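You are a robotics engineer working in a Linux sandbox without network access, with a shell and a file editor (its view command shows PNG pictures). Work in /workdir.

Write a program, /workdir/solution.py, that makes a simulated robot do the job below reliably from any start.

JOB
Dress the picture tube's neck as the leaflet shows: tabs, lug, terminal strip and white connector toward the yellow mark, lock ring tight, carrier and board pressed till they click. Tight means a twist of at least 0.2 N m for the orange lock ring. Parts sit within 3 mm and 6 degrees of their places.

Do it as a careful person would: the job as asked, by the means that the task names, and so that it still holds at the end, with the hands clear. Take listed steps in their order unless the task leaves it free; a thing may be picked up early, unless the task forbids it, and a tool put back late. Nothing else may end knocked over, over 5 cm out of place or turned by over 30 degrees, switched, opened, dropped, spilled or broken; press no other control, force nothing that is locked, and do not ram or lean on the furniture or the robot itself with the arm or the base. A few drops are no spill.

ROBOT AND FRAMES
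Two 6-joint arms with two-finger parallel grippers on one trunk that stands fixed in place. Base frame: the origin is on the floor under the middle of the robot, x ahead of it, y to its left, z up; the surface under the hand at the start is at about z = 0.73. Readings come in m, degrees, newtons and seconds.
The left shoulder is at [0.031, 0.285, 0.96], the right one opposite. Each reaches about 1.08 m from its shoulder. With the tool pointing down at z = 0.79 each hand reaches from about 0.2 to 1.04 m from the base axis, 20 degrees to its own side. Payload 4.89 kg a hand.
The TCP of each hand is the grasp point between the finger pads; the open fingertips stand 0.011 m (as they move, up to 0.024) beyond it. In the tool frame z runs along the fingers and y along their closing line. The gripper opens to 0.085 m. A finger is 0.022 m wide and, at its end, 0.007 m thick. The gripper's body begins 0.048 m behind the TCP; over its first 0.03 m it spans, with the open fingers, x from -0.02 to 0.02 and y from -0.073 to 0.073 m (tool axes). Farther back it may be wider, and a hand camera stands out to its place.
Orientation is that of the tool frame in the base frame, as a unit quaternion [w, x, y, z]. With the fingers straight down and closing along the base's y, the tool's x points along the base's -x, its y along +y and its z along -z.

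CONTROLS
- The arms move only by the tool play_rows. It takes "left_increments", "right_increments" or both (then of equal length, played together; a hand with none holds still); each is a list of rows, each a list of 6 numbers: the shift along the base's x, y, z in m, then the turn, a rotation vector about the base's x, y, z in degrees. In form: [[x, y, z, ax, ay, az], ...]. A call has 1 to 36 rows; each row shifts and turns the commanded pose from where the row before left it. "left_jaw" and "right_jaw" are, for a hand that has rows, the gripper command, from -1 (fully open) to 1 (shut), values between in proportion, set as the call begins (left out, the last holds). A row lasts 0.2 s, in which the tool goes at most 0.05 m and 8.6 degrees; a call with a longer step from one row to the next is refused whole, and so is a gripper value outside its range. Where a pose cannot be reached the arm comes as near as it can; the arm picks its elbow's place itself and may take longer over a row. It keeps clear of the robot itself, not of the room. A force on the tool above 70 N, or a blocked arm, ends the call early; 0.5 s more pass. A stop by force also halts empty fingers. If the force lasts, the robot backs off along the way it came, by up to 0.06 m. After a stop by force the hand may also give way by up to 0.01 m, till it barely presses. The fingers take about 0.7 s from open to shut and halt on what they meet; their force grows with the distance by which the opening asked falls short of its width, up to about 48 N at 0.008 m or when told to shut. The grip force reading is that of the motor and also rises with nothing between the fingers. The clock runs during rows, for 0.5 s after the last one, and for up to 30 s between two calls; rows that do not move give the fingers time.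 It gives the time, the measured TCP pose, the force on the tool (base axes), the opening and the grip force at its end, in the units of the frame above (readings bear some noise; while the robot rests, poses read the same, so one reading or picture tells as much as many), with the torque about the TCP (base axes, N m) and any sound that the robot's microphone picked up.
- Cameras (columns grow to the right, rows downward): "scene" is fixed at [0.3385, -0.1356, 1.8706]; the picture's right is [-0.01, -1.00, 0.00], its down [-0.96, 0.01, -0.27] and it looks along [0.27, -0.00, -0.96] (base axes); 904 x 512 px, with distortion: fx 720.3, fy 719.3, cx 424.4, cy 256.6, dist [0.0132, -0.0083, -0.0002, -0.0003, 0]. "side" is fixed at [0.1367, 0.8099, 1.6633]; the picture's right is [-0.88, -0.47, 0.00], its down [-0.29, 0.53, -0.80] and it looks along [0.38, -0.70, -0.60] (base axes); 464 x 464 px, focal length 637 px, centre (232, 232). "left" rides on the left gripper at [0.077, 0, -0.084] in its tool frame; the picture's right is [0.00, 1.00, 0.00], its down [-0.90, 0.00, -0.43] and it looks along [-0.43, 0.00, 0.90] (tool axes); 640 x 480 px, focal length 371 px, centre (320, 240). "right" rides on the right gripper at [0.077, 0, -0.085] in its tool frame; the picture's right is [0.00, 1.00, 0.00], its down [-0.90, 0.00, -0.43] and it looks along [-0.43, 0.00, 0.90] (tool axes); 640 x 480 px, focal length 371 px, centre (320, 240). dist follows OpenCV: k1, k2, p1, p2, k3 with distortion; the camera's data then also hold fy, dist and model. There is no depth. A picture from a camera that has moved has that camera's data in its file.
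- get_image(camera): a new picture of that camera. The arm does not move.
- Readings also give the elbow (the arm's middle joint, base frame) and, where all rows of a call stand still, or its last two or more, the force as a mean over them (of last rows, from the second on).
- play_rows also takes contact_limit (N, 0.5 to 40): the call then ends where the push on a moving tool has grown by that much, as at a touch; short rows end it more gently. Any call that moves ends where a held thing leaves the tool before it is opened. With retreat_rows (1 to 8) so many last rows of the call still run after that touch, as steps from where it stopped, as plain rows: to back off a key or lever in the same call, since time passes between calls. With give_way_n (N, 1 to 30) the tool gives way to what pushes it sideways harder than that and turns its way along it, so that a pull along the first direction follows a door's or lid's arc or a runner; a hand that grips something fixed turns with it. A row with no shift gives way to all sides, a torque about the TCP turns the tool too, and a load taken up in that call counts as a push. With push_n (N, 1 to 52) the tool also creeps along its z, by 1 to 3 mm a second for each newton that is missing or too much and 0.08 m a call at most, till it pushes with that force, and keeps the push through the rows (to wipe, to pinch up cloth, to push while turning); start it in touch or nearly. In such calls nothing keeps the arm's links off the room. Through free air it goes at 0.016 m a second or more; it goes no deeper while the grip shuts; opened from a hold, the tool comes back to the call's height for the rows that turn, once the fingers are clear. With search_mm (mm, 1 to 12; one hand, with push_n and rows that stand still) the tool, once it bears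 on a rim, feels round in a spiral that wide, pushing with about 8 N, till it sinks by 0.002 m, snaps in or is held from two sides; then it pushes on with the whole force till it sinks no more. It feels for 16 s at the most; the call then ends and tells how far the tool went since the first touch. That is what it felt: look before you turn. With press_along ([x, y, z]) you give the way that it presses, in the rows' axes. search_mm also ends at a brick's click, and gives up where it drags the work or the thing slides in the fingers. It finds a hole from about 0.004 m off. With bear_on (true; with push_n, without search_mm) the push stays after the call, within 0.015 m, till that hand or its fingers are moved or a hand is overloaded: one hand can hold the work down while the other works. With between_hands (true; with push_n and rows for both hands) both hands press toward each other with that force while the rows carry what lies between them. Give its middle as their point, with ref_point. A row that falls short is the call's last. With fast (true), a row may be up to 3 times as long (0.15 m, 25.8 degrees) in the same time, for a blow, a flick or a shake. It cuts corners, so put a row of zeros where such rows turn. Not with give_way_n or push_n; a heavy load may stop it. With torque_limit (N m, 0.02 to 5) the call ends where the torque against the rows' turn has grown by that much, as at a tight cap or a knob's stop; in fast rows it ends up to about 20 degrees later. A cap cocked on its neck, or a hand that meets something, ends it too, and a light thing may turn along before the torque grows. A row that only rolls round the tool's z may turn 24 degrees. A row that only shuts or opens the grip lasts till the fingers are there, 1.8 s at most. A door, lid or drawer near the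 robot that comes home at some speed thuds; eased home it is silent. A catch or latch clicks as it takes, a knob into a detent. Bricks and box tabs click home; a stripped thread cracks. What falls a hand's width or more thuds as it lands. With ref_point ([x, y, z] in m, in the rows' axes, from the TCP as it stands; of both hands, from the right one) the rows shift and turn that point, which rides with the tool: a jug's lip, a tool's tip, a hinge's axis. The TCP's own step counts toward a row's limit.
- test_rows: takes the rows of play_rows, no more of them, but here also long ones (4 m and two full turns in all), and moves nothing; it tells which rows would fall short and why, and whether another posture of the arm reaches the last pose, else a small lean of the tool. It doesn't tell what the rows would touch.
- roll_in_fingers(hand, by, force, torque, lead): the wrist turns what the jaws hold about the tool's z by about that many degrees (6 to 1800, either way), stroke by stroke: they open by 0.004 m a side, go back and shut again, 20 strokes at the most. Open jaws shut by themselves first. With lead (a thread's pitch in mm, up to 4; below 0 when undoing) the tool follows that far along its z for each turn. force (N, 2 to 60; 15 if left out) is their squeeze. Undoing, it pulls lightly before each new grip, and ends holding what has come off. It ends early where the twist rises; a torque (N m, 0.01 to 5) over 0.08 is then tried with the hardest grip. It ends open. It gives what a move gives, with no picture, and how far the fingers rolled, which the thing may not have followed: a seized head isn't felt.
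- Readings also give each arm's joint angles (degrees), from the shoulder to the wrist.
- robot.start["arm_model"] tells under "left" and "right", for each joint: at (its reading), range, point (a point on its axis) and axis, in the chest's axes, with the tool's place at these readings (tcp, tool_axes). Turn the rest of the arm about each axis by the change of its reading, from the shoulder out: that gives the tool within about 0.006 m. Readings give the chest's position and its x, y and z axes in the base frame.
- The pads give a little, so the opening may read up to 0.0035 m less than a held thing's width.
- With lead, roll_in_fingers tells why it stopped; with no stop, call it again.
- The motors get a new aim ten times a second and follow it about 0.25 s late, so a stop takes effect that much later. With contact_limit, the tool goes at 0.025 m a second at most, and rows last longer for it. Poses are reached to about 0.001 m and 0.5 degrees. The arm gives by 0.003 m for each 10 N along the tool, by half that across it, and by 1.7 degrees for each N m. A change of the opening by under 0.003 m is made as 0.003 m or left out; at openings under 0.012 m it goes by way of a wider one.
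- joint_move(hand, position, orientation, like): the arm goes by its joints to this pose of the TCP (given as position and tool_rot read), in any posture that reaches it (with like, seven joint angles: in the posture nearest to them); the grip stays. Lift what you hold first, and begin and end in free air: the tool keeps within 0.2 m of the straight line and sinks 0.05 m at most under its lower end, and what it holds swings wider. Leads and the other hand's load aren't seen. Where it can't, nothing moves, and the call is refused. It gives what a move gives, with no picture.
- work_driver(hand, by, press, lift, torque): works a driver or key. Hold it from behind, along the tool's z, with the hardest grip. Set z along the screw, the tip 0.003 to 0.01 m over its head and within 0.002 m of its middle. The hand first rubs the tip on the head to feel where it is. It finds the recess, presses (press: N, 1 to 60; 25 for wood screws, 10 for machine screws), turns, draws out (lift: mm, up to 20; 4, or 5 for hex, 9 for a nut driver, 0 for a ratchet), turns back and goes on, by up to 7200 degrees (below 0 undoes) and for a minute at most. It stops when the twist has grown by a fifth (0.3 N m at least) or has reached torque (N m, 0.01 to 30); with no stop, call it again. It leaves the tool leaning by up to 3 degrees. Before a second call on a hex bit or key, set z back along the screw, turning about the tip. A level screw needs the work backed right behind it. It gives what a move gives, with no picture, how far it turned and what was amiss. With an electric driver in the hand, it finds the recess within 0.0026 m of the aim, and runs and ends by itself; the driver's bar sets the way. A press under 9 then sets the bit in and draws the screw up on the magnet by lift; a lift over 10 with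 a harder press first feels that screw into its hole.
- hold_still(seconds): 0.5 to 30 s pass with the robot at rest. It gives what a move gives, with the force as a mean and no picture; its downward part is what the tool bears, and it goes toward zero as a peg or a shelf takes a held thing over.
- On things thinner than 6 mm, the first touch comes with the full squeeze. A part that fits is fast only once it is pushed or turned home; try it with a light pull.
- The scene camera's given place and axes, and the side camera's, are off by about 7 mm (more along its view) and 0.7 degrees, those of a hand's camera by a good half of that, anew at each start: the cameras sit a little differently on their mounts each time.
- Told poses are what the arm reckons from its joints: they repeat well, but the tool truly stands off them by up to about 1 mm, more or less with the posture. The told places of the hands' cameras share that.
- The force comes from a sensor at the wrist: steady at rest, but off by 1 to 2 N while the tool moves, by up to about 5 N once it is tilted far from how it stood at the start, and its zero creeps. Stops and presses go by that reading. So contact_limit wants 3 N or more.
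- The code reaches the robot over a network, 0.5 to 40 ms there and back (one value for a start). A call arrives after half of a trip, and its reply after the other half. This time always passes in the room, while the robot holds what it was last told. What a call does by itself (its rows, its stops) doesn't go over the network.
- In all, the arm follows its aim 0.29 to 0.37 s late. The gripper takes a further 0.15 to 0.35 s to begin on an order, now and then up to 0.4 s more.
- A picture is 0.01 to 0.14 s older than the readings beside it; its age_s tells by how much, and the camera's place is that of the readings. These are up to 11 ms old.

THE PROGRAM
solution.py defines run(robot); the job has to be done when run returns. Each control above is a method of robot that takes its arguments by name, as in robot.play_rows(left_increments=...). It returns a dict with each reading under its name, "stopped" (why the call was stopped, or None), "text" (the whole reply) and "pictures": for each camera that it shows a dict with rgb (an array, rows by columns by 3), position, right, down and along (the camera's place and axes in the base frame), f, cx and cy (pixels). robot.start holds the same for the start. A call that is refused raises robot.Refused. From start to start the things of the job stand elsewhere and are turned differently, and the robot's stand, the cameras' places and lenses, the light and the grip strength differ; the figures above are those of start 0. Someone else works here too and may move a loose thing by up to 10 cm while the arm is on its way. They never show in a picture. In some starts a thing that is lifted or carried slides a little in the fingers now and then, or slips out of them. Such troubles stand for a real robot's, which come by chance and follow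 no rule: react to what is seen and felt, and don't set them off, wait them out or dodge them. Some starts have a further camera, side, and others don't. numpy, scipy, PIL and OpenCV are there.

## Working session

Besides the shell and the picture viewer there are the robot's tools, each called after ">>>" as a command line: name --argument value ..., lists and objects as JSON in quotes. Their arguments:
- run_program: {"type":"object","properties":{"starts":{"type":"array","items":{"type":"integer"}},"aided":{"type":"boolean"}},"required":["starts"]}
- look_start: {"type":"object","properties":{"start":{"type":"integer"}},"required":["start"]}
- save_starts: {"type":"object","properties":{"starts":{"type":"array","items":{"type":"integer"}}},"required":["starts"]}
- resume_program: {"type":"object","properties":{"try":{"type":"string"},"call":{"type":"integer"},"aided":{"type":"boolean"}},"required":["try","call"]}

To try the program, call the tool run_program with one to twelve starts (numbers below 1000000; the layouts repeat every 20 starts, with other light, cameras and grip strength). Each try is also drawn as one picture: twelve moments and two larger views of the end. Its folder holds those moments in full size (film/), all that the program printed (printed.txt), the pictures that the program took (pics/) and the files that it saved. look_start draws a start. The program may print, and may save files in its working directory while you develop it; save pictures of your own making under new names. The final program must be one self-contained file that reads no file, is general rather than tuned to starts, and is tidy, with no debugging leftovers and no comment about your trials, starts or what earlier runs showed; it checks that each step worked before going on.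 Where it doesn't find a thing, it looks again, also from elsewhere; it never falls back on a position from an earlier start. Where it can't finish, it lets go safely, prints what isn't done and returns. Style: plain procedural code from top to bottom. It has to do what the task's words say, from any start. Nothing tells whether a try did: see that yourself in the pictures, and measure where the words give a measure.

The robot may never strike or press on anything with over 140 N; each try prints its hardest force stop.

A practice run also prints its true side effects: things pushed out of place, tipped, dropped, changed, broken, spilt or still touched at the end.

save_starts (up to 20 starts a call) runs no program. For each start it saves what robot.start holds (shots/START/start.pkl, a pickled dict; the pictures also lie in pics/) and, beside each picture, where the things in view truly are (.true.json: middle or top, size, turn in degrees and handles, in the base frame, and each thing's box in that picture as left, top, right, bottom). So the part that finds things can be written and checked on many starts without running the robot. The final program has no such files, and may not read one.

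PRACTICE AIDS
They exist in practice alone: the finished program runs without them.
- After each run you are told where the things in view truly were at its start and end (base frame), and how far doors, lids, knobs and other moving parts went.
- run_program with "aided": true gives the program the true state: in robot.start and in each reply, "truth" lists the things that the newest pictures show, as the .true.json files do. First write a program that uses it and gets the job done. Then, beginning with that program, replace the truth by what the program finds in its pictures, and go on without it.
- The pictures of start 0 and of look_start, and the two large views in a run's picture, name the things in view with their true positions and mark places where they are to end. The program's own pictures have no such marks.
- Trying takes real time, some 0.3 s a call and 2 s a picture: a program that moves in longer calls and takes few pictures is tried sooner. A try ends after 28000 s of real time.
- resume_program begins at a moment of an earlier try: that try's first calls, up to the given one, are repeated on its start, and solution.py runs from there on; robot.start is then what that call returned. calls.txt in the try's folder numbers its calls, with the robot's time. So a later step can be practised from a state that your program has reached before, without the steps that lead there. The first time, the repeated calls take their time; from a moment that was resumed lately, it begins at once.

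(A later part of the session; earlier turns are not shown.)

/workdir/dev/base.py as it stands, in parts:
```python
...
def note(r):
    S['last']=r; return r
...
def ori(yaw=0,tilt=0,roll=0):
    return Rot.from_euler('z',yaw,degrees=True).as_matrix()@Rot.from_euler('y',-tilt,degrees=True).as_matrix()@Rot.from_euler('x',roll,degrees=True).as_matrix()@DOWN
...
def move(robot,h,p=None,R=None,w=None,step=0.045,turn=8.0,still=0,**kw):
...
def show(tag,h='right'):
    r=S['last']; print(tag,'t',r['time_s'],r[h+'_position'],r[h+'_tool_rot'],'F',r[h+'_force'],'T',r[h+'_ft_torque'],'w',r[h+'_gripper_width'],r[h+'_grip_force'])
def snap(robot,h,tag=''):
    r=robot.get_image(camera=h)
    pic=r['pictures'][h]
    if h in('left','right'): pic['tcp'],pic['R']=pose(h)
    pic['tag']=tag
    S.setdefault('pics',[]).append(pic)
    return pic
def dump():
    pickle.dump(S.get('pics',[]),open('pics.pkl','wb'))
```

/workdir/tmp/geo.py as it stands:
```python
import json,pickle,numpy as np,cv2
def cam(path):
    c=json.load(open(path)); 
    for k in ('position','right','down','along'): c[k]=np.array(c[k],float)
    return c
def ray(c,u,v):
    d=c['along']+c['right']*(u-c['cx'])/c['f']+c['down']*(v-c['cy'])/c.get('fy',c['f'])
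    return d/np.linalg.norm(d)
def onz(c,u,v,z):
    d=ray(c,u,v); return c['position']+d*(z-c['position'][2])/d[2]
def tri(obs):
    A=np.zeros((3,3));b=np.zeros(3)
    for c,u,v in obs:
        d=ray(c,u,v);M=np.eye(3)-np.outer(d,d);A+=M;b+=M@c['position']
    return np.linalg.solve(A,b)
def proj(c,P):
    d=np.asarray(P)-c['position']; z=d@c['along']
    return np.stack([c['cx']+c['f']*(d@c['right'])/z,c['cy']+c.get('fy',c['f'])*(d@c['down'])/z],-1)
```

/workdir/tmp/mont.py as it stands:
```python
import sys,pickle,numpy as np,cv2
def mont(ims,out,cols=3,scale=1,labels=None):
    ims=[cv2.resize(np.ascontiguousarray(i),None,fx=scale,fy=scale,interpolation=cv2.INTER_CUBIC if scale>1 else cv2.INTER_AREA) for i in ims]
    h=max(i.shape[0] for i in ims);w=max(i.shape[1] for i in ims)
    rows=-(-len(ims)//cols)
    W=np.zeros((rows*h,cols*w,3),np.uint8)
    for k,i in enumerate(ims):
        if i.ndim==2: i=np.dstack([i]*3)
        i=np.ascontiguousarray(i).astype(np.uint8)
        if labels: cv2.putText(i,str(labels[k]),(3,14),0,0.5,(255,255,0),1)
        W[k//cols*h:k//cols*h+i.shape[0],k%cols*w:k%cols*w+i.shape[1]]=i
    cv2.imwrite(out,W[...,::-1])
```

View /workdir/tmp/a.png

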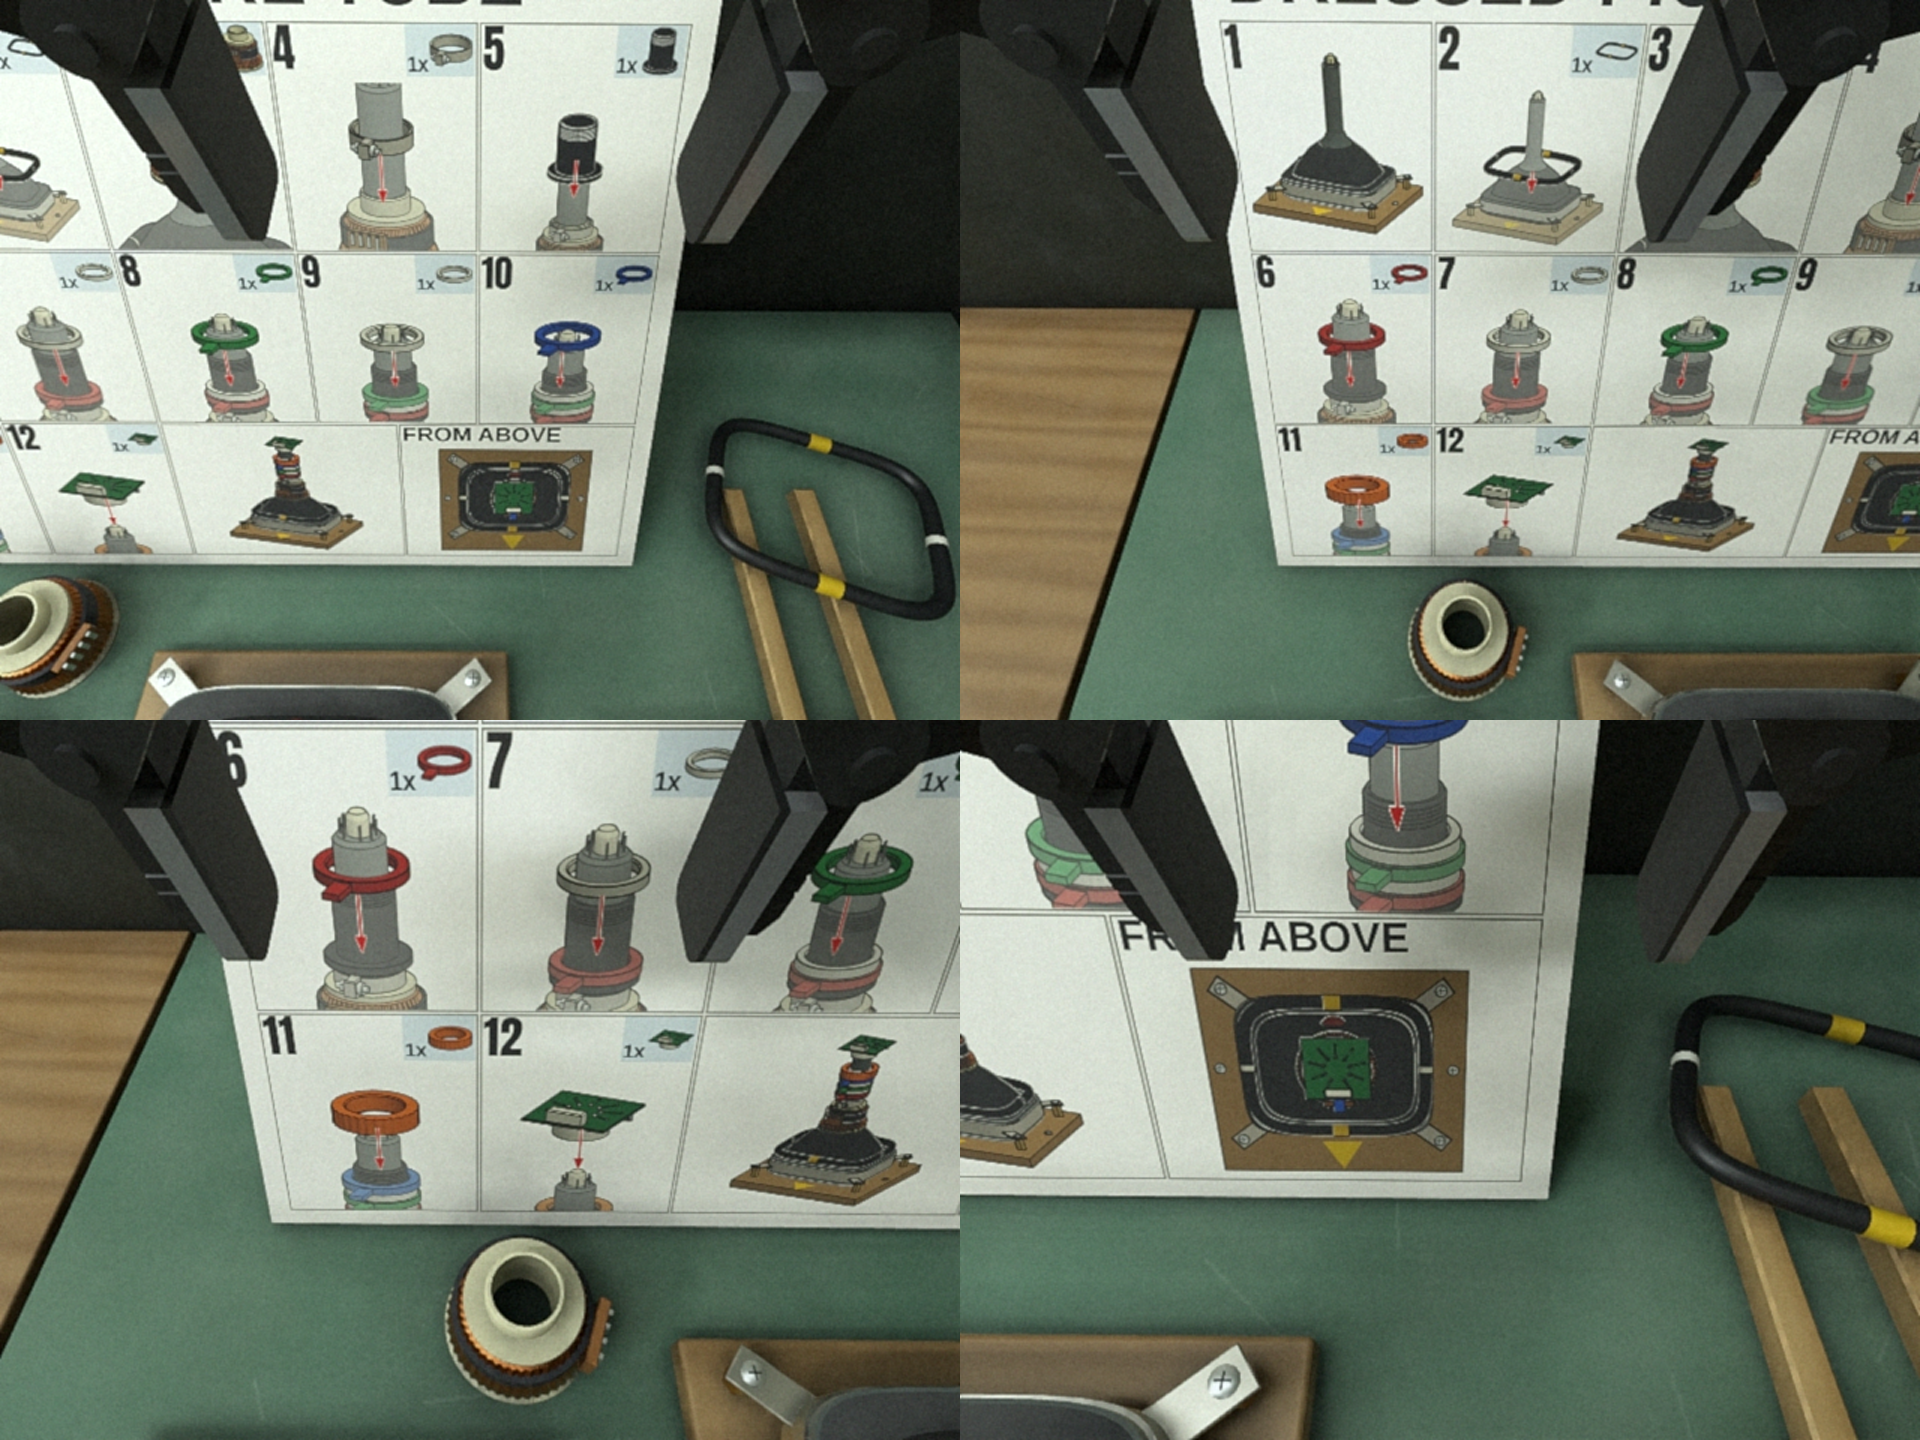

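View /workdir/tmp/b.png

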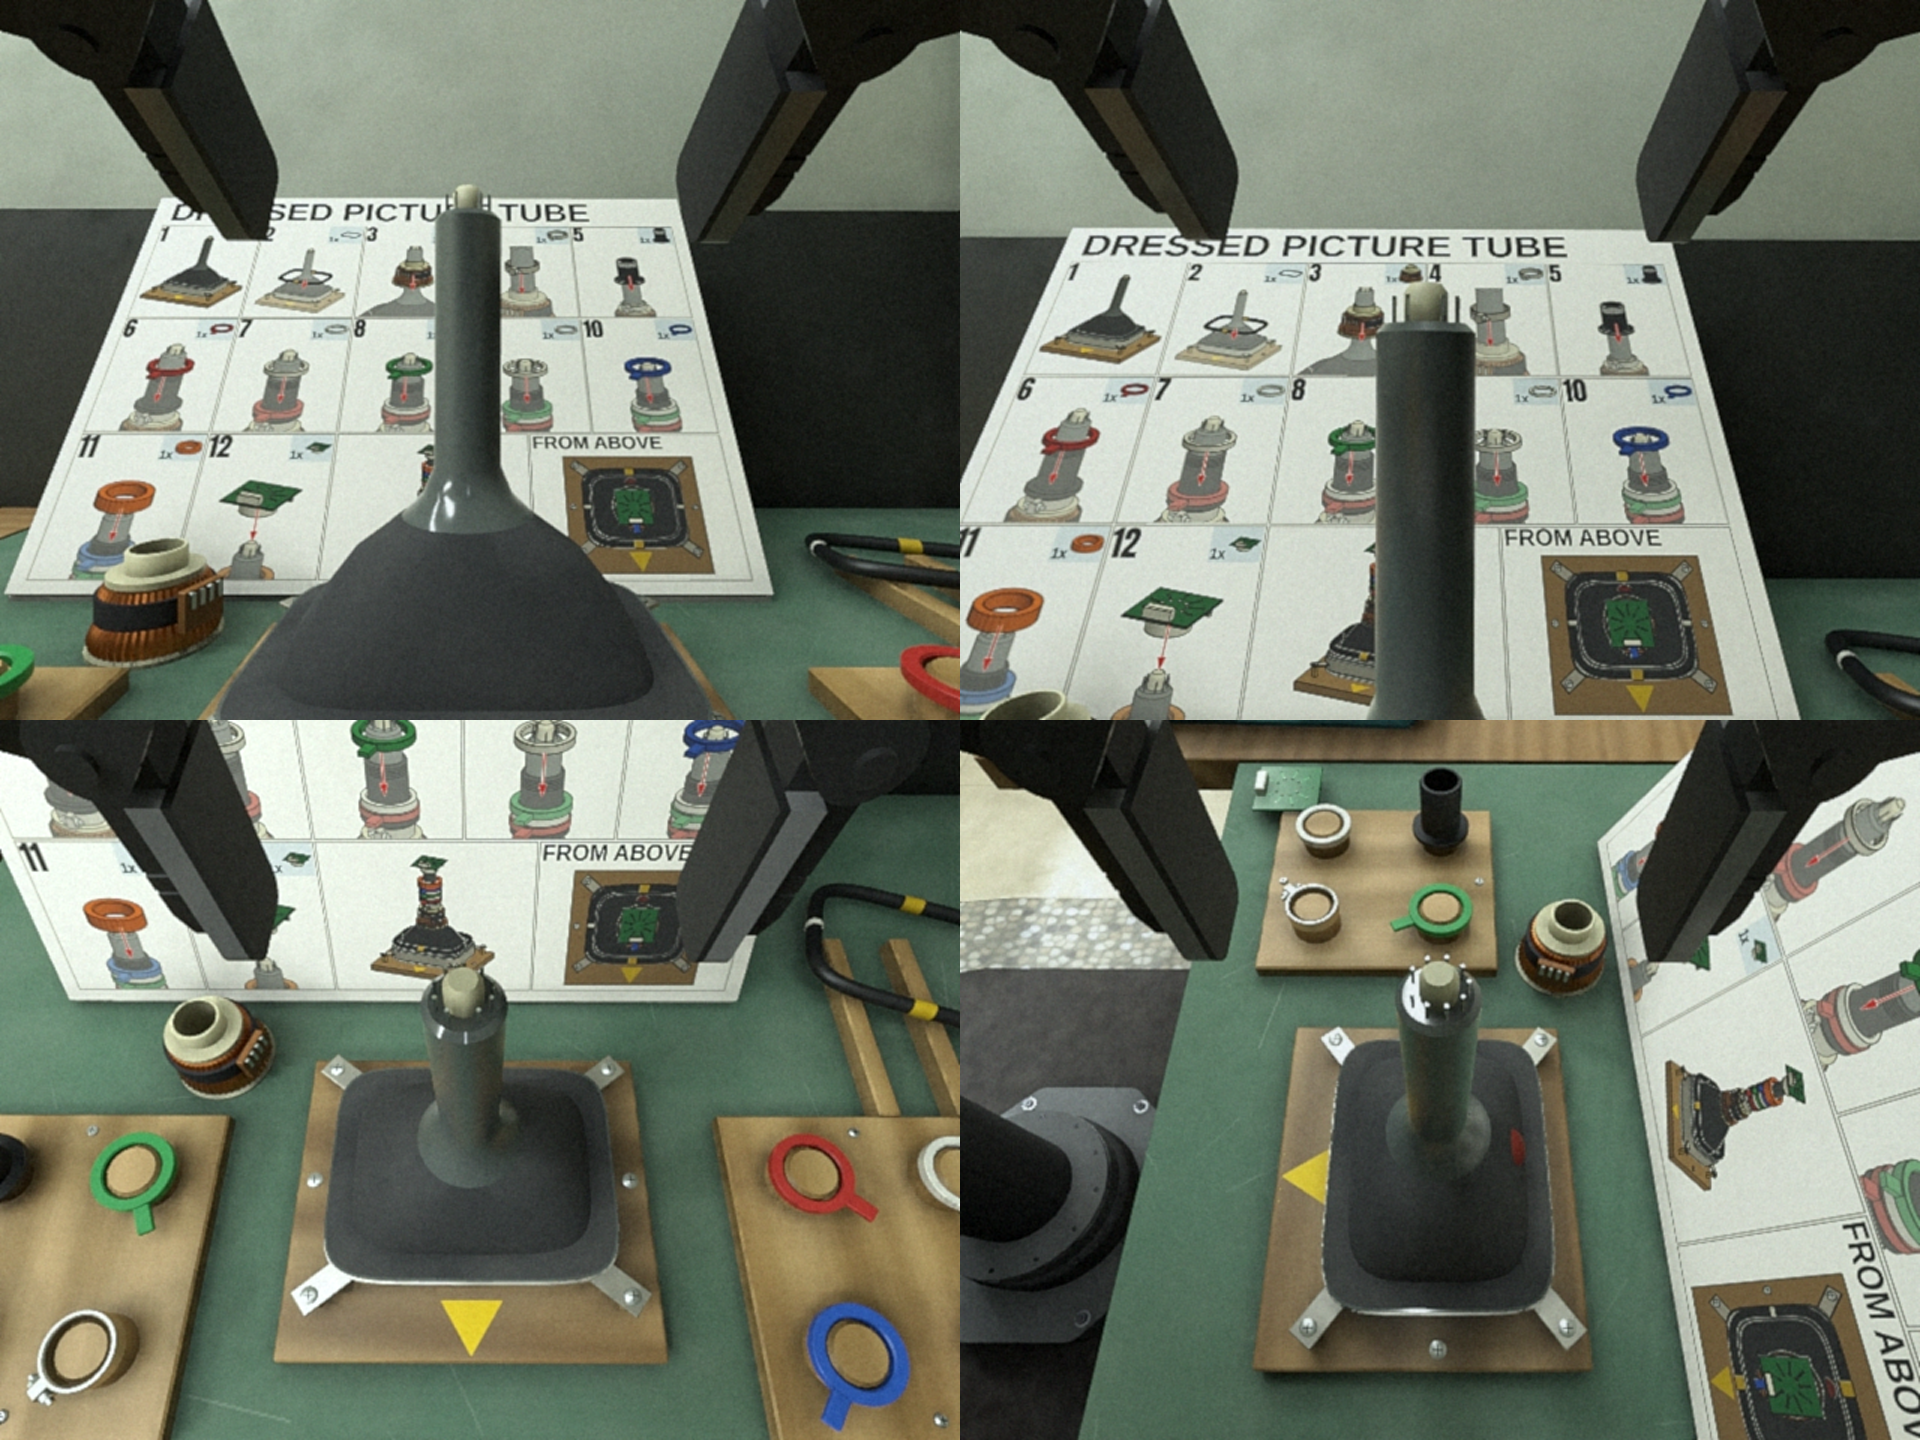

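```bash
cd /workdir/tmp; python3 -c "
from mont import *
from geo import *
P=pickle.load(open('../runs/003_start0/pics.pkl','rb'))
mont([P[i]['rgb'][::-1,::-1][60:330,170:470] for i in (13,14,15,16,17,18)],'a.png',3,2)
def uv(x,y): return 639.5-(x%960)/1.5+0.0,479.5-(y%720)/1.5
top=tri([(P[11],*uv(468,184)),(P[12],*uv(1426,284)),(P[6],*uv(462,980)),(P[8],*uv(1438,973))]); print(top)
def onx(c,u,v,x):
    d=ray(c,u,v); return c['position']+d*(x-c['position'][0])/d[0]
for n,x,y in [('spig top',1426,283),('spig l',1404,305),('spig r',1448,305),('pin top',1394,296),('glass top',1383,321),('neck l',1377,332),('neck r',1475,332)]: print(n,onx(P[12],*uv(x,y),top[0]).round(4))
for n,x,y in [('spig top',468,184),('flare l',436,470),('flare r',501,470),('cone',402,516),('cone',533,516),('f',350,555),('f',325,590)]: print(n,onx(P[11],*uv(x,y),top[0]).round(4))
"
```

```text
[ 0.68045591 -0.14481102  0.92496078]
spig top [ 0.6805 -0.1449  0.9241]
spig l [ 0.6805 -0.1398  0.919 ]
spig r [ 0.6805 -0.15    0.919 ]
pin top [ 0.6805 -0.1375  0.9211]
glass top [ 0.6805 -0.1349  0.9153]
neck l [ 0.6805 -0.1335  0.9127]
neck r [ 0.6805 -0.1562  0.9127]
spig top [ 0.6805 -0.1453  0.9256]
flare l [ 0.6805 -0.1342  0.8279]
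flare r [ 0.6805 -0.1564  0.8278]
cone [ 0.6805 -0.1225  0.8122]
cone [ 0.6805 -0.1673  0.8121]
f [ 0.6805 -0.1047  0.7989]
f [ 0.6805 -0.0962  0.787 ]
```

View /workdir/tmp/a.png

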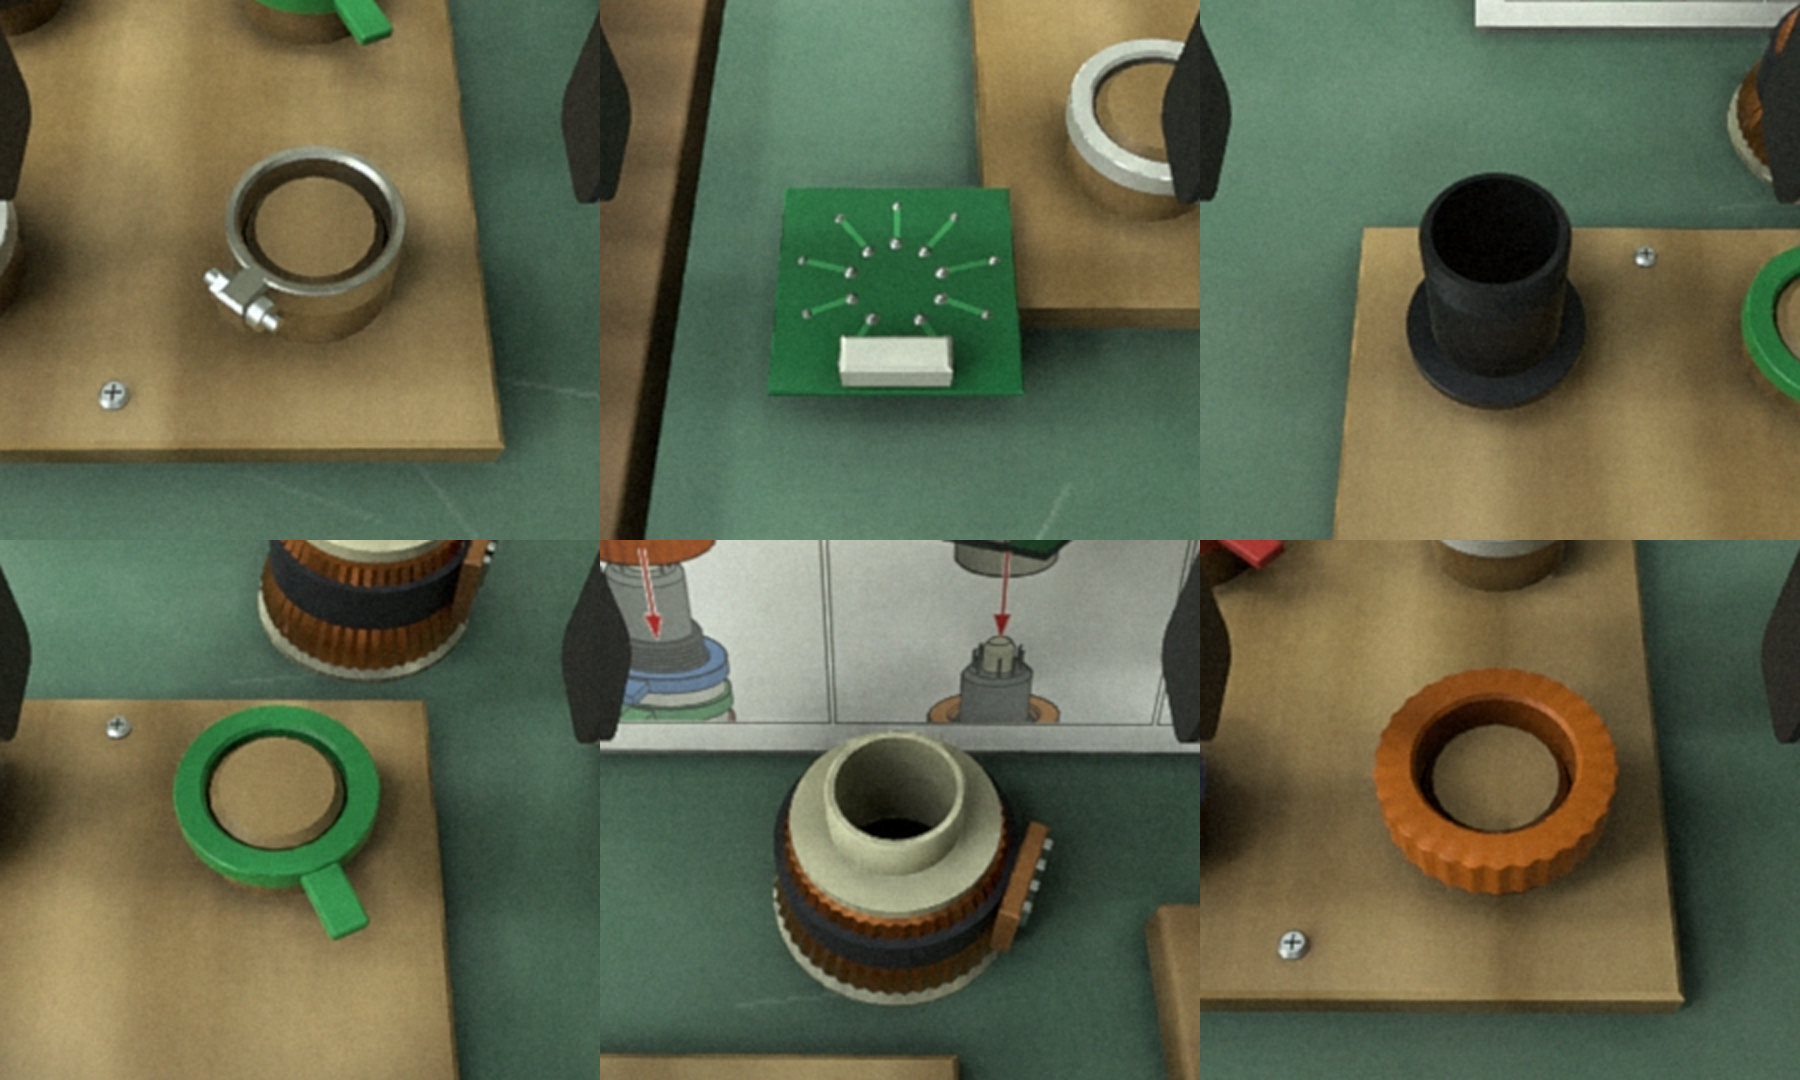

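```bash
cd /workdir; cat dev/base.py > solution.py; cat >> solution.py <<'E'
def run(robot):
    note(robot.start)
    r=move(robot,'left',[0.40,0.45,1.15])
    h='right'
    def rows(rs,**kw):
        r=note(robot.play_rows(right_increments=[list(map(float,x)) for x in rs],**kw)); return r
    move(robot,h,[0.68,-0.145,0.98],ori(0)); show('at')
    rows([[0]*6]); show('zero')
    rows([[0]*6]*3); show('zero3')
    note(robot.hold_still(seconds=1)); show('hold')
    for k in range(5): rows([[0.0002,0,0,0,0,0]]); show('x+.2')
    for k in range(5): rows([[-0.0002,0,0,0,0,0]]); show('x-.2')
    for k in range(5): rows([[0,0.0002,0,0,0,0]]); show('y+.2')
    for k in range(5): rows([[0,-0.0002,0,0,0,0]]); show('y-.2')
    for k in range(4): rows([[0,0,-0.005,0,0,0]]); show('z-5')
    move(robot,h,[0.68,-0.145,0.95],ori(0),w=0.034); show('at')
    move(robot,h,[0.68,-0.145,0.89],ori(0),contact_limit=5); show('at')
    r=rows([[0,0,-0.001,0,0,0]]*30,contact_limit=4); print(r['text']); show('palm')
    move(robot,h,[0.68,-0.145,0.98],ori(0))
    move(robot,h,[0.56,-0.2,0.98],ori(0))
    for w in (0.085,0.07,0.055,0.042,0.028,0.01):
        move(robot,h,[0.56,-0.2,0.765],ori(0),w=w,still=3)
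        r=rows([[0,0,-0.001,0,0,0]]*30,contact_limit=4); show('table %.3f'%w)
    move(robot,h,[0.56,-0.2,0.98],ori(0),w=0.085)
    for p,o in [([0.68,-0.145,0.97],(0,0,0)),([0.68,-0.145,0.97],(60,0,0)),([0.68,-0.145,0.97],(120,0,0)),([0.68,-0.145,0.97],(0,25,0)),([0.68,-0.145,0.97],(-60,0,0)),([0.68,-0.145,0.97],(-120,0,0)),([0.68,-0.145,0.97],(0,-25,0)),([0.68,-0.145,0.97],(0,0,25)),([0.68,-0.145,0.97],(0,0,-25)),([0.68,-0.145,1.07],(0,0,0)),([0.68,-0.02,0.97],(0,0,0)),([0.68,-0.27,0.97],(0,0,0))]:
        move(robot,h,p,ori(*o),still=2); snap(robot,h,'cal')
    dump()
E
```

```text
(no output)
```

>>> run_program --starts '[0]' --aided true

```text
start 0: the program ran to its end; ended at 107 s after 71 calls; force stops 0; side effects: none; picture: runs/004_start0/film.png
truly, at the start (base frame, m): black degaussing coil middle [0.83, -0.429, 0.741], turned -110.0 degrees; copper deflection yoke middle [0.76, 0.005, 0.752], turned -20.0 degrees; steel clamp band middle [0.596, 0.03, 0.756], turned -130.0 degrees; red magnet ring middle [0.677, -0.322, 0.754], turned -40.0 degrees; white spacer ring middle [0.599, 0.103, 0.754], turned -90.0 degrees; green magnet ring middle [0.675, 0.024, 0.754], turned -65.0 degrees; white spacer ring middle [0.681, -0.393, 0.754], turned -90.0 degrees; blue magnet ring middle [0.594, -0.313, 0.754], turned -125.0 degrees; black ring carrier middle [0.681, 0.103, 0.771], turned 90.0 degrees; orange lock ring middle [0.599, -0.393, 0.757], turned 90.0 degrees; green neck board middle [0.565, 0.158, 0.74], turned -90.0 degrees
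truly, at the end (base frame, m): black degaussing coil middle [0.83, -0.429, 0.741], turned -110.0 degrees; copper deflection yoke middle [0.76, 0.005, 0.752], turned -20.0 degrees; steel clamp band middle [0.596, 0.03, 0.756], turned -130.0 degrees; red magnet ring middle [0.677, -0.322, 0.754], turned -40.0 degrees; white spacer ring middle [0.599, 0.103, 0.754], turned -90.0 degrees; green magnet ring middle [0.675, 0.024, 0.754], turned -65.0 degrees; white spacer ring middle [0.681, -0.393, 0.754], turned -90.0 degrees; blue magnet ring middle [0.594, -0.313, 0.754], turned -125.0 degrees; black ring carrier middle [0.681, 0.103, 0.771], turned 90.0 degrees; orange lock ring middle [0.599, -0.393, 0.757], turned 90.0 degrees; green neck board middle [0.565, 0.158, 0.74], turned -90.0 degrees; picture tube leaflet middle [0.894, -0.1, 0.863], turned -90.0 degrees; folded teal t-shirt middle [0.533, 0.383, 0.759], turned -89.0 degrees; folded teal t-shirt middle [0.541, 0.386, 0.739], turned -91.0 degrees
.01, 0.0] w 0.0852 0.1
z-5 t 25.1 [0.68, -0.1445, 0.9746] [0.0, -0.001, 1.0, 0.0] F [0.2, -0.3, -0.1] T [0.05, 0.06, 0.0] w 0.0852 0.1
z-5 t 25.9 [0.6801, -0.1446, 0.9705] [0.0, -0.001, 1.0, 0.0] F [-0.2, -0.2, 0.1] T [0.03, -0.03, 0.02] w 0.0852 0.1
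z-5 t 26.8 [0.6799, -0.1446, 0.9652] [0.0, -0.001, 1.0, 0.0] F [0.3, -0.7, 0.5] T [0.08, 0.06, 0.0] w 0.0852 0.2
z-5 t 27.6 [0.6799, -0.1445, 0.96] [0.0, -0.001, 1.0, 0.0] F [0.0, -0.6, 0.5] T [0.09, 0.01, 0.0] w 0.0852 0.1
at t 29.0 [0.6801, -0.1455, 0.9494] [-0.001, 0.003, 1.0, 0.0] F [0.1, -0.2, 0.2] T [0.03, 0.03, 0.01] w 0.0344 0.1
at t 32.0 [0.6801, -0.1454, 0.8906] [-0.001, -0.001, 1.0, 0.0] F [0.5, -0.2, 0.3] T [0.02, 0.09, 0.0] w 0.0344 0.1
time_s: 36.8
left_position: [0.3999, 0.4494, 1.1497]
left_tool_rot: [0.0, 0.0, 1.0, 0.0]
left_force: [-0.7, -0.4, 0.1]
left_ft_torque: [0.07, -0.09, 0.0]
left_gripper_width: 0.0852
left_grip_force: 0.2
left_joint angles: [-28.1, -24.5, 0.0, 107.9, 83.5, 90.0, -28.1]
left_elbow: [-0.0919, 0.331, 1.347]
right_position: [0.6808, -0.1452, 0.8728]
right_tool_rot: [-0.001, -0.001, 1.0, 0.0]
right_force: [0.2, -0.5, 0.7]
right_ft_torque: [0.06, 0.07, -0.01]
right_gripper_width: 0.0344
right_grip_force: 0.0
right_joint angles: [12.5, 32.8, 0.0, 88.3, 121.0, 90.0, 12.4]
right_elbow: [0.283, -0.363, 1.3171]
right joints allow a turn about the tool's z of: [160.0, -180.0]
chest position: [0.0002, -0.0001, 0.9602]
chest axes: [[1.0, 0.0, 0.0], [0.0, 1.0, 0.0], [0.0, 0.0, 1.0]]
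stopped in row 21 (right hand): the force on the tool changed by as much as was asked; the commanded pose now lies on the row's line, as far along as the tool got
palm t 36.8 [0.6808, -0.1452, 0.8728] [-0.001, -0.001, 1.0, 0.0] F [0.2, -0.5, 0.7] T [0.06, 0.07, -0.01] w 0.0344 0.0
table 0.085 t 47.6 [0.5608, -0.1997, 0.7411] [-0.002, 0.004, 1.0, -0.001] F [0.1, -1.0, 1.9] T [0.1, 0.05, 0.02] w 0.0852 0.1
table 0.070 t 53.7 [0.5603, -0.2, 0.7463] [-0.002, -0.001, 1.0, 0.0] F [0.4, -0.9, 1.0] T [0.11, 0.07, -0.01] w 0.07 0.1
table 0.055 t 59.2 [0.56, -0.2002, 0.7501] [-0.002, -0.001, 1.0, 0.0] F [0.5, -0.6, 1.0] T [0.1, 0.08, 0.0] w 0.0552 0.6
table 0.042 t 64.2 [0.5598, -0.2001, 0.7522] [0.003, -0.001, 1.0, 0.0] F [0.3, -0.1, 0.5] T [0.03, 0.05, -0.02] w 0.042 0.2
table 0.028 t 69.1 [0.5598, -0.1998, 0.7537] [0.003, -0.001, 1.0, 0.0] F [0.6, -0.3, 0.9] T [0.05, 0.08, 0.0] w 0.0284 0.1
table 0.010 t 73.6 [0.5597, -0.2, 0.7544] [-0.002, -0.001, 1.0, 0.0] F [0.5, -0.2, 0.8] T [0.03, 0.07, 0.01] w 0.0104 0.0
```

```bash
cd /workdir; grep -v "^left\|^chest" runs/004_start0/printed.txt
```

```text
at t 4.2 [0.6802, -0.1448, 0.9797] [-0.001, -0.001, 1.0, 0.0] F [0.1, -0.2, 0.4] T [0.03, 0.03, -0.01] w 0.0852 0.0
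zero t 5.1 [0.6801, -0.1448, 0.9796] [0.0, -0.001, 1.0, 0.0] F [0.2, -0.1, 0.1] T [0.03, 0.05, 0.0] w 0.0852 0.1
zero3 t 6.3 [0.6802, -0.1449, 0.9797] [0.0, -0.001, 1.0, 0.0] F [0.0, -0.1, 0.3] T [0.03, 0.02, 0.0] w 0.0852 0.0
hold t 7.8 [0.6802, -0.1449, 0.9797] [0.0, -0.001, 1.0, 0.0] F [0.0, -0.2, 0.0] T [0.04, 0.02, 0.0] w 0.0852 0.1
x+.2 t 8.6 [0.6802, -0.1449, 0.9797] [0.0, -0.001, 1.0, 0.0] F [0.1, -0.3, 0.1] T [0.04, 0.04, -0.01] w 0.0852 0.0
x+.2 t 9.4 [0.6801, -0.1449, 0.9797] [0.0, -0.001, 1.0, 0.0] F [0.2, -0.2, 0.2] T [0.03, 0.05, 0.0] w 0.0852 0.1
x+.2 t 10.3 [0.6812, -0.1448, 0.9794] [0.0, -0.001, 1.0, 0.0] F [-0.1, -0.2, -0.1] T [0.03, -0.01, 0.01] w 0.0852 0.1
x+.2 t 11.1 [0.6811, -0.1448, 0.9795] [0.0, -0.001, 1.0, 0.0] F [-0.1, -0.4, -0.1] T [0.05, 0.0, 0.01] w 0.0852 0.0
x+.2 t 11.9 [0.6812, -0.1448, 0.9795] [0.0, -0.001, 1.0, 0.0] F [-0.1, -0.4, 0.0] T [0.05, -0.01, 0.01] w 0.0852 0.1
x-.2 t 12.7 [0.6812, -0.1448, 0.9795] [0.0, -0.001, 1.0, 0.0] F [0.2, -0.4, -0.1] T [0.05, 0.04, 0.0] w 0.0852 0.0
x-.2 t 13.6 [0.6812, -0.1448, 0.9795] [0.0, -0.001, 1.0, 0.0] F [-0.1, -0.4, -0.1] T [0.05, 0.0, 0.0] w 0.0852 0.1
x-.2 t 14.4 [0.6812, -0.1448, 0.9795] [0.0, -0.001, 1.0, 0.0] F [-0.1, -0.2, 0.0] T [0.03, -0.01, 0.01] w 0.0852 0.0
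x-.2 t 15.2 [0.6802, -0.1449, 0.9796] [0.0, -0.001, 1.0, 0.0] F [0.2, -0.5, -0.1] T [0.06, 0.04, 0.01] w 0.0852 0.0
x-.2 t 16.0 [0.6802, -0.1449, 0.9795] [0.0, -0.001, 1.0, 0.0] F [-0.1, -0.4, -0.1] T [0.06, -0.01, 0.01] w 0.0852 0.1
y+.2 t 16.9 [0.6802, -0.1449, 0.9795] [0.0, -0.001, 1.0, 0.0] F [0.1, -0.4, -0.1] T [0.06, 0.01, 0.01] w 0.0852 0.0
y+.2 t 17.7 [0.6802, -0.1449, 0.9795] [0.0, -0.001, 1.0, 0.0] F [0.2, -0.4, 0.0] T [0.05, 0.03, 0.01] w 0.0852 0.0
y+.2 t 18.5 [0.6802, -0.1449, 0.9795] [0.0, -0.001, 1.0, 0.0] F [0.0, -0.5, -0.2] T [0.07, 0.01, 0.01] w 0.0852 0.0
y+.2 t 19.3 [0.6799, -0.1437, 0.9796] [0.0, -0.001, 1.0, 0.0] F [0.0, -0.5, 0.2] T [0.07, 0.01, 0.01] w 0.0852 0.1
y+.2 t 20.2 [0.68, -0.1438, 0.9796] [0.0, -0.001, 1.0, 0.0] F [0.0, -0.4, -0.1] T [0.05, 0.01, 0.01] w 0.0852 0.1
y-.2 t 21.0 [0.68, -0.1438, 0.9797] [0.0, -0.001, 1.0, 0.0] F [0.1, -0.5, 0.0] T [0.06, 0.02, 0.02] w 0.0852 0.1
y-.2 t 21.8 [0.68, -0.1438, 0.9797] [0.0, -0.001, 1.0, 0.0] F [0.0, -0.3, 0.2] T [0.04, 0.01, 0.02] w 0.0852 0.1
y-.2 t 22.6 [0.6801, -0.1449, 0.9796] [0.0, -0.001, 1.0, 0.0] F [0.0, -0.5, 0.0] T [0.05, 0.0, 0.0] w 0.0852 0.0
y-.2 t 23.4 [0.68, -0.1448, 0.9796] [0.0, -0.001, 1.0, 0.0] F [0.1, -0.8, -0.1] T [0.09, 0.02, 0.0] w 0.0852 0.0
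y-.2 t 24.3 [0.68, -0.1449, 0.9796] [0.0, -0.001, 1.0, 0.0] F [0.0, -0.6, 0.0] T [0.07, 0.01, 0.0] w 0.0852 0.1
z-5 t 25.1 [0.68, -0.1445, 0.9746] [0.0, -0.001, 1.0, 0.0] F [0.2, -0.3, -0.1] T [0.05, 0.06, 0.0] w 0.0852 0.1
z-5 t 25.9 [0.6801, -0.1446, 0.9705] [0.0, -0.001, 1.0, 0.0] F [-0.2, -0.2, 0.1] T [0.03, -0.03, 0.02] w 0.0852 0.1
z-5 t 26.8 [0.6799, -0.1446, 0.9652] [0.0, -0.001, 1.0, 0.0] F [0.3, -0.7, 0.5] T [0.08, 0.06, 0.0] w 0.0852 0.2
z-5 t 27.6 [0.6799, -0.1445, 0.96] [0.0, -0.001, 1.0, 0.0] F [0.0, -0.6, 0.5] T [0.09, 0.01, 0.0] w 0.0852 0.1
at t 29.0 [0.6801, -0.1455, 0.9494] [-0.001, 0.003, 1.0, 0.0] F [0.1, -0.2, 0.2] T [0.03, 0.03, 0.01] w 0.0344 0.1
at t 32.0 [0.6801, -0.1454, 0.8906] [-0.001, -0.001, 1.0, 0.0] F [0.5, -0.2, 0.3] T [0.02, 0.09, 0.0] w 0.0344 0.1
time_s: 36.8
right_position: [0.6808, -0.1452, 0.8728]
right_tool_rot: [-0.001, -0.001, 1.0, 0.0]
right_force: [0.2, -0.5, 0.7]
right_ft_torque: [0.06, 0.07, -0.01]
right_gripper_width: 0.0344
right_grip_force: 0.0
right_joint angles: [12.5, 32.8, 0.0, 88.3, 121.0, 90.0, 12.4]
right_elbow: [0.283, -0.363, 1.3171]
right joints allow a turn about the tool's z of: [160.0, -180.0]
stopped in row 21 (right hand): the force on the tool changed by as much as was asked; the commanded pose now lies on the row's line, as far along as the tool got
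palm t 36.8 [0.6808, -0.1452, 0.8728] [-0.001, -0.001, 1.0, 0.0] F [0.2, -0.5, 0.7] T [0.06, 0.07, -0.01] w 0.0344 0.0
table 0.085 t 47.6 [0.5608, -0.1997, 0.7411] [-0.002, 0.004, 1.0, -0.001] F [0.1, -1.0, 1.9] T [0.1, 0.05, 0.02] w 0.0852 0.1
table 0.070 t 53.7 [0.5603, -0.2, 0.7463] [-0.002, -0.001, 1.0, 0.0] F [0.4, -0.9, 1.0] T [0.11, 0.07, -0.01] w 0.07 0.1
table 0.055 t 59.2 [0.56, -0.2002, 0.7501] [-0.002, -0.001, 1.0, 0.0] F [0.5, -0.6, 1.0] T [0.1, 0.08, 0.0] w 0.0552 0.6
table 0.042 t 64.2 [0.5598, -0.2001, 0.7522] [0.003, -0.001, 1.0, 0.0] F [0.3, -0.1, 0.5] T [0.03, 0.05, -0.02] w 0.042 0.2
table 0.028 t 69.1 [0.5598, -0.1998, 0.7537] [0.003, -0.001, 1.0, 0.0] F [0.6, -0.3, 0.9] T [0.05, 0.08, 0.0] w 0.0284 0.1
table 0.010 t 73.6 [0.5597, -0.2, 0.7544] [-0.002, -0.001, 1.0, 0.0] F [0.5, -0.2, 0.8] T [0.03, 0.07, 0.01] w 0.0104 0.0
```

```bash
cd /workdir/tmp; cat > cal.py <<'E'
import pickle,numpy as np,cv2,time,sys
from scipy.spatial.transform import Rotation as Rot
from scipy.optimize import least_squares
def camR(p): return np.array([p['right'],p['down'],p['along']]).T
def matches(P):
    sift=cv2.SIFT_create(1500)
    F=[sift.detectAndCompute(cv2.cvtColor(p['rgb'],cv2.COLOR_RGB2GRAY),None) for p in P]
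    out=[]
    for i in range(len(P)):
        for j in range(i):
            m=[a for a,b in cv2.BFMatcher().knnMatch(F[i][1],F[j][1],k=2) if a.distance<.7*b.distance]
            for a in m: out.append((i,j,*F[i][0][a.queryIdx].pt,*F[j][0][a.trainIdx].pt))
    return np.array(out)
def resid(x,P,M,off=0.25):
    dR=Rot.from_rotvec(x[3:6]).as_matrix()
    Rs=np.array([camR(p) for p in P]); C=np.array([p['position'] for p in P])+Rs@x[:3]; Rs=Rs@dR
    f=P[0]['f']*(1+(x[6] if len(x)>6 else 0)); k1=x[7] if len(x)>7 else 0
    def rays(i,uv):
        n=(uv+off-[320,240])/f; n=n*(1+k1*(n**2).sum(1,keepdims=True))
        d=np.einsum('nij,nj->ni',Rs[i],np.c_[n,np.ones(len(n))]); return d/np.linalg.norm(d,axis=1,keepdims=True)
    i,j=M[:,0].astype(int),M[:,1].astype(int)
    a,b=rays(i,M[:,2:4]),rays(j,M[:,4:6]); t=C[j]-C[i]
    n=np.cross(a,b)
    e=(n*t).sum(1)
    return f*e/np.sqrt((np.cross(t,a)**2).sum(1)+(np.cross(t,b)**2).sum(1))
def cal(P,n=6,M=None):
    if M is None: M=matches(P)
    M=M[np.abs(M[:,2:4]-M[:,4:6]).sum(1)>6]
    x=np.zeros(n)
    M=M[np.abs(resid(x,P,M))<15]
    for s in (3,1,.4):
        x=least_squares(resid,x,args=(P,M),loss='cauchy',f_scale=s,x_scale=0.001).x
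    r=resid(x,P,M)
    return x,r,M
def fix(p,x):
    q=dict(p);R=camR(p);q['position']=p['position']+R@x[:3];R=R@Rot.from_rotvec(x[3:6]).as_matrix()
    q['right'],q['down'],q['along']=R.T; q['cx']=319.5;q['cy']=239.5; return q
if __name__=='__main__':
    P=[p for p in pickle.load(open(sys.argv[1],'rb')) if p['tag']=='cal']
    for p in P: print((p['R'].T@(p['position']-p['tcp'])*1000).round(1),(p['R'].T@camR(p))[:,2].round(4))
    t=time.time();M=matches(P);print(time.time()-t,len(M))
    for n in (6,7,8):
        x,r,M2=cal(P,n,M); print((x[:3]*1000).round(2),np.degrees(x[3:6]).round(3),x[6:].round(4),np.median(np.abs(r)),len(r))
    for sub in ([0,1,2,4,5],[0,1,3,4,6],[0,1,4,7,8],[0,2,5,3,9],[1,4,7,8,9,10,11]):
        x,r,M2=cal(P,6,M[np.isin(M[:,0],sub)&np.isin(M[:,1],sub)]); print(sub,(x[:3]*1000).round(2),(P[0]['R'].T@camR(P[0])@x[:3]*1000).round(2),np.degrees(x[3:6]).round(3),np.median(np.abs(r)),len(r))
E
python3 cal.py ../runs/004_start0/pics.pkl
```

```text
[ 77.3  -1.1 -84.1] [-4.296e-01 -1.000e-04  9.029e-01]
[ 77.3  -1.2 -84.1] [-4.289e-01  6.000e-04  9.033e-01]
[ 77.7  -1.1 -83.9] [-4.306e-01  3.000e-04  9.025e-01]
[ 77.8  -0.8 -83.7] [-4.308e-01 -9.000e-04  9.024e-01]
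[ 77.7  -1.  -83.8] [-4.308e-01 -1.000e-04  9.024e-01]
[ 77.6  -1.2 -84. ] [-0.431   0.0012  0.9023]
[ 77.5  -0.9 -84. ] [-0.4311 -0.001   0.9023]
[ 77.4  -0.7 -84.4] [-0.4304 -0.0014  0.9027]
[ 77.8  -1.2 -83.9] [-4.302e-01  2.000e-04  9.028e-01]
[ 77.4  -1.2 -84.1] [-4.299e-01 -6.000e-04  9.028e-01]
[ 77.7  -1.1 -83.7] [-0.4308  0.      0.9024]
[ 77.5  -0.9 -83.8] [-0.4293 -0.002   0.9031]
1.1898798942565918 8209
[ 0.36 -2.39  2.95] [ 0.028  0.022 -0.184] [] 0.2064722531636921 6510
[ 0.37 -2.35  3.3 ] [ 0.037  0.021 -0.184] [-0.0012] 0.20752320576261912 6510
[ 0.37 -2.33  3.56] [ 0.039  0.021 -0.184] [-0.0018  0.0007] 0.2066268434181503 6510
[0, 1, 2, 4, 5] [ 5.4 -0.1 -2.3] [ 1.09  5.4  -2.03] [ 0.027 -1.543  3.083] 0.1615120947604171 1073
[0, 1, 3, 4, 6] [ 0.56  3.15 20.06] [-11.46   0.56  16.76] [ 0.022  0.034 -0.236] 0.16034778588096366 1113
[0, 1, 4, 7, 8] [-0.26 -3.12  0.8 ] [ 2.48 -0.26  2.06] [ 0.021  0.106 -0.117] 0.16759427515533637 1409
[0, 2, 5, 3, 9] [ 0.47 -2.1   3.26] [0.49 0.47 3.85] [ 0.057 -0.004 -0.157] 0.16907566048997796 1020
[1, 4, 7, 8, 9, 10, 11] [ 0.52 -2.29  2.98] [0.79 0.52 3.67] [ 0.035 -0.007 -0.177] 0.23389873634021238 2228
```

```bash
cd /workdir/tmp; python3 -c "
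from cal import *
from mont import *
ims=[]
for s in range(20):
    st=pickle.load(open(f'../shots/{s}/start.pkl','rb'))
    o=[]
    for h in ('left','right'):
        p=st['pictures'][h];q=st[h+'_tool_rot'];R=Rot.from_quat([*q[1:],q[0]]).as_matrix()
        o+=[(R.T@(p['position']-st[h+'_position'])*1000).round(1),(R.T@camR(p))[:,2].round(4)]
    if s<6: print(s,*o)
    ims.append(p['rgb'][::-1,::-1])
mont(ims,'a.png',5,0.55,list(range(20)))
"
```

```text
0 [ 75.7   0.4 -83.7] [-0.4305  0.      0.9026] [ 77.4  -0.9 -84.1] [-4.300e-01 -3.000e-04  9.028e-01]
1 [ 75.8   0.1 -83.6] [-4.322e-01 -1.000e-04  9.017e-01] [ 75.3  -0.9 -78.5] [-4.324e-01 -1.000e-04  9.016e-01]
2 [ 75.4   0.3 -83.9] [-4.296e-01  7.000e-04  9.030e-01] [ 77.5  -0.8 -83.8] [-4.312e-01 -3.000e-04  9.022e-01]
3 [ 75.7   0.2 -83.9] [-4.304e-01 -5.000e-04  9.026e-01] [ 77.5  -1.2 -84.1] [-4.287e-01  4.000e-04  9.035e-01]
4 [ 75.6   0.4 -84. ] [-0.4308  0.0011  0.9024] [ 77.4  -1.1 -84.1] [-0.4307  0.0016  0.9026]
5 [ 75.9   0.2 -84.2] [-0.4295 -0.0016  0.9031] [ 77.5  -1.1 -84.1] [-0.4303 -0.0011  0.9027]
```

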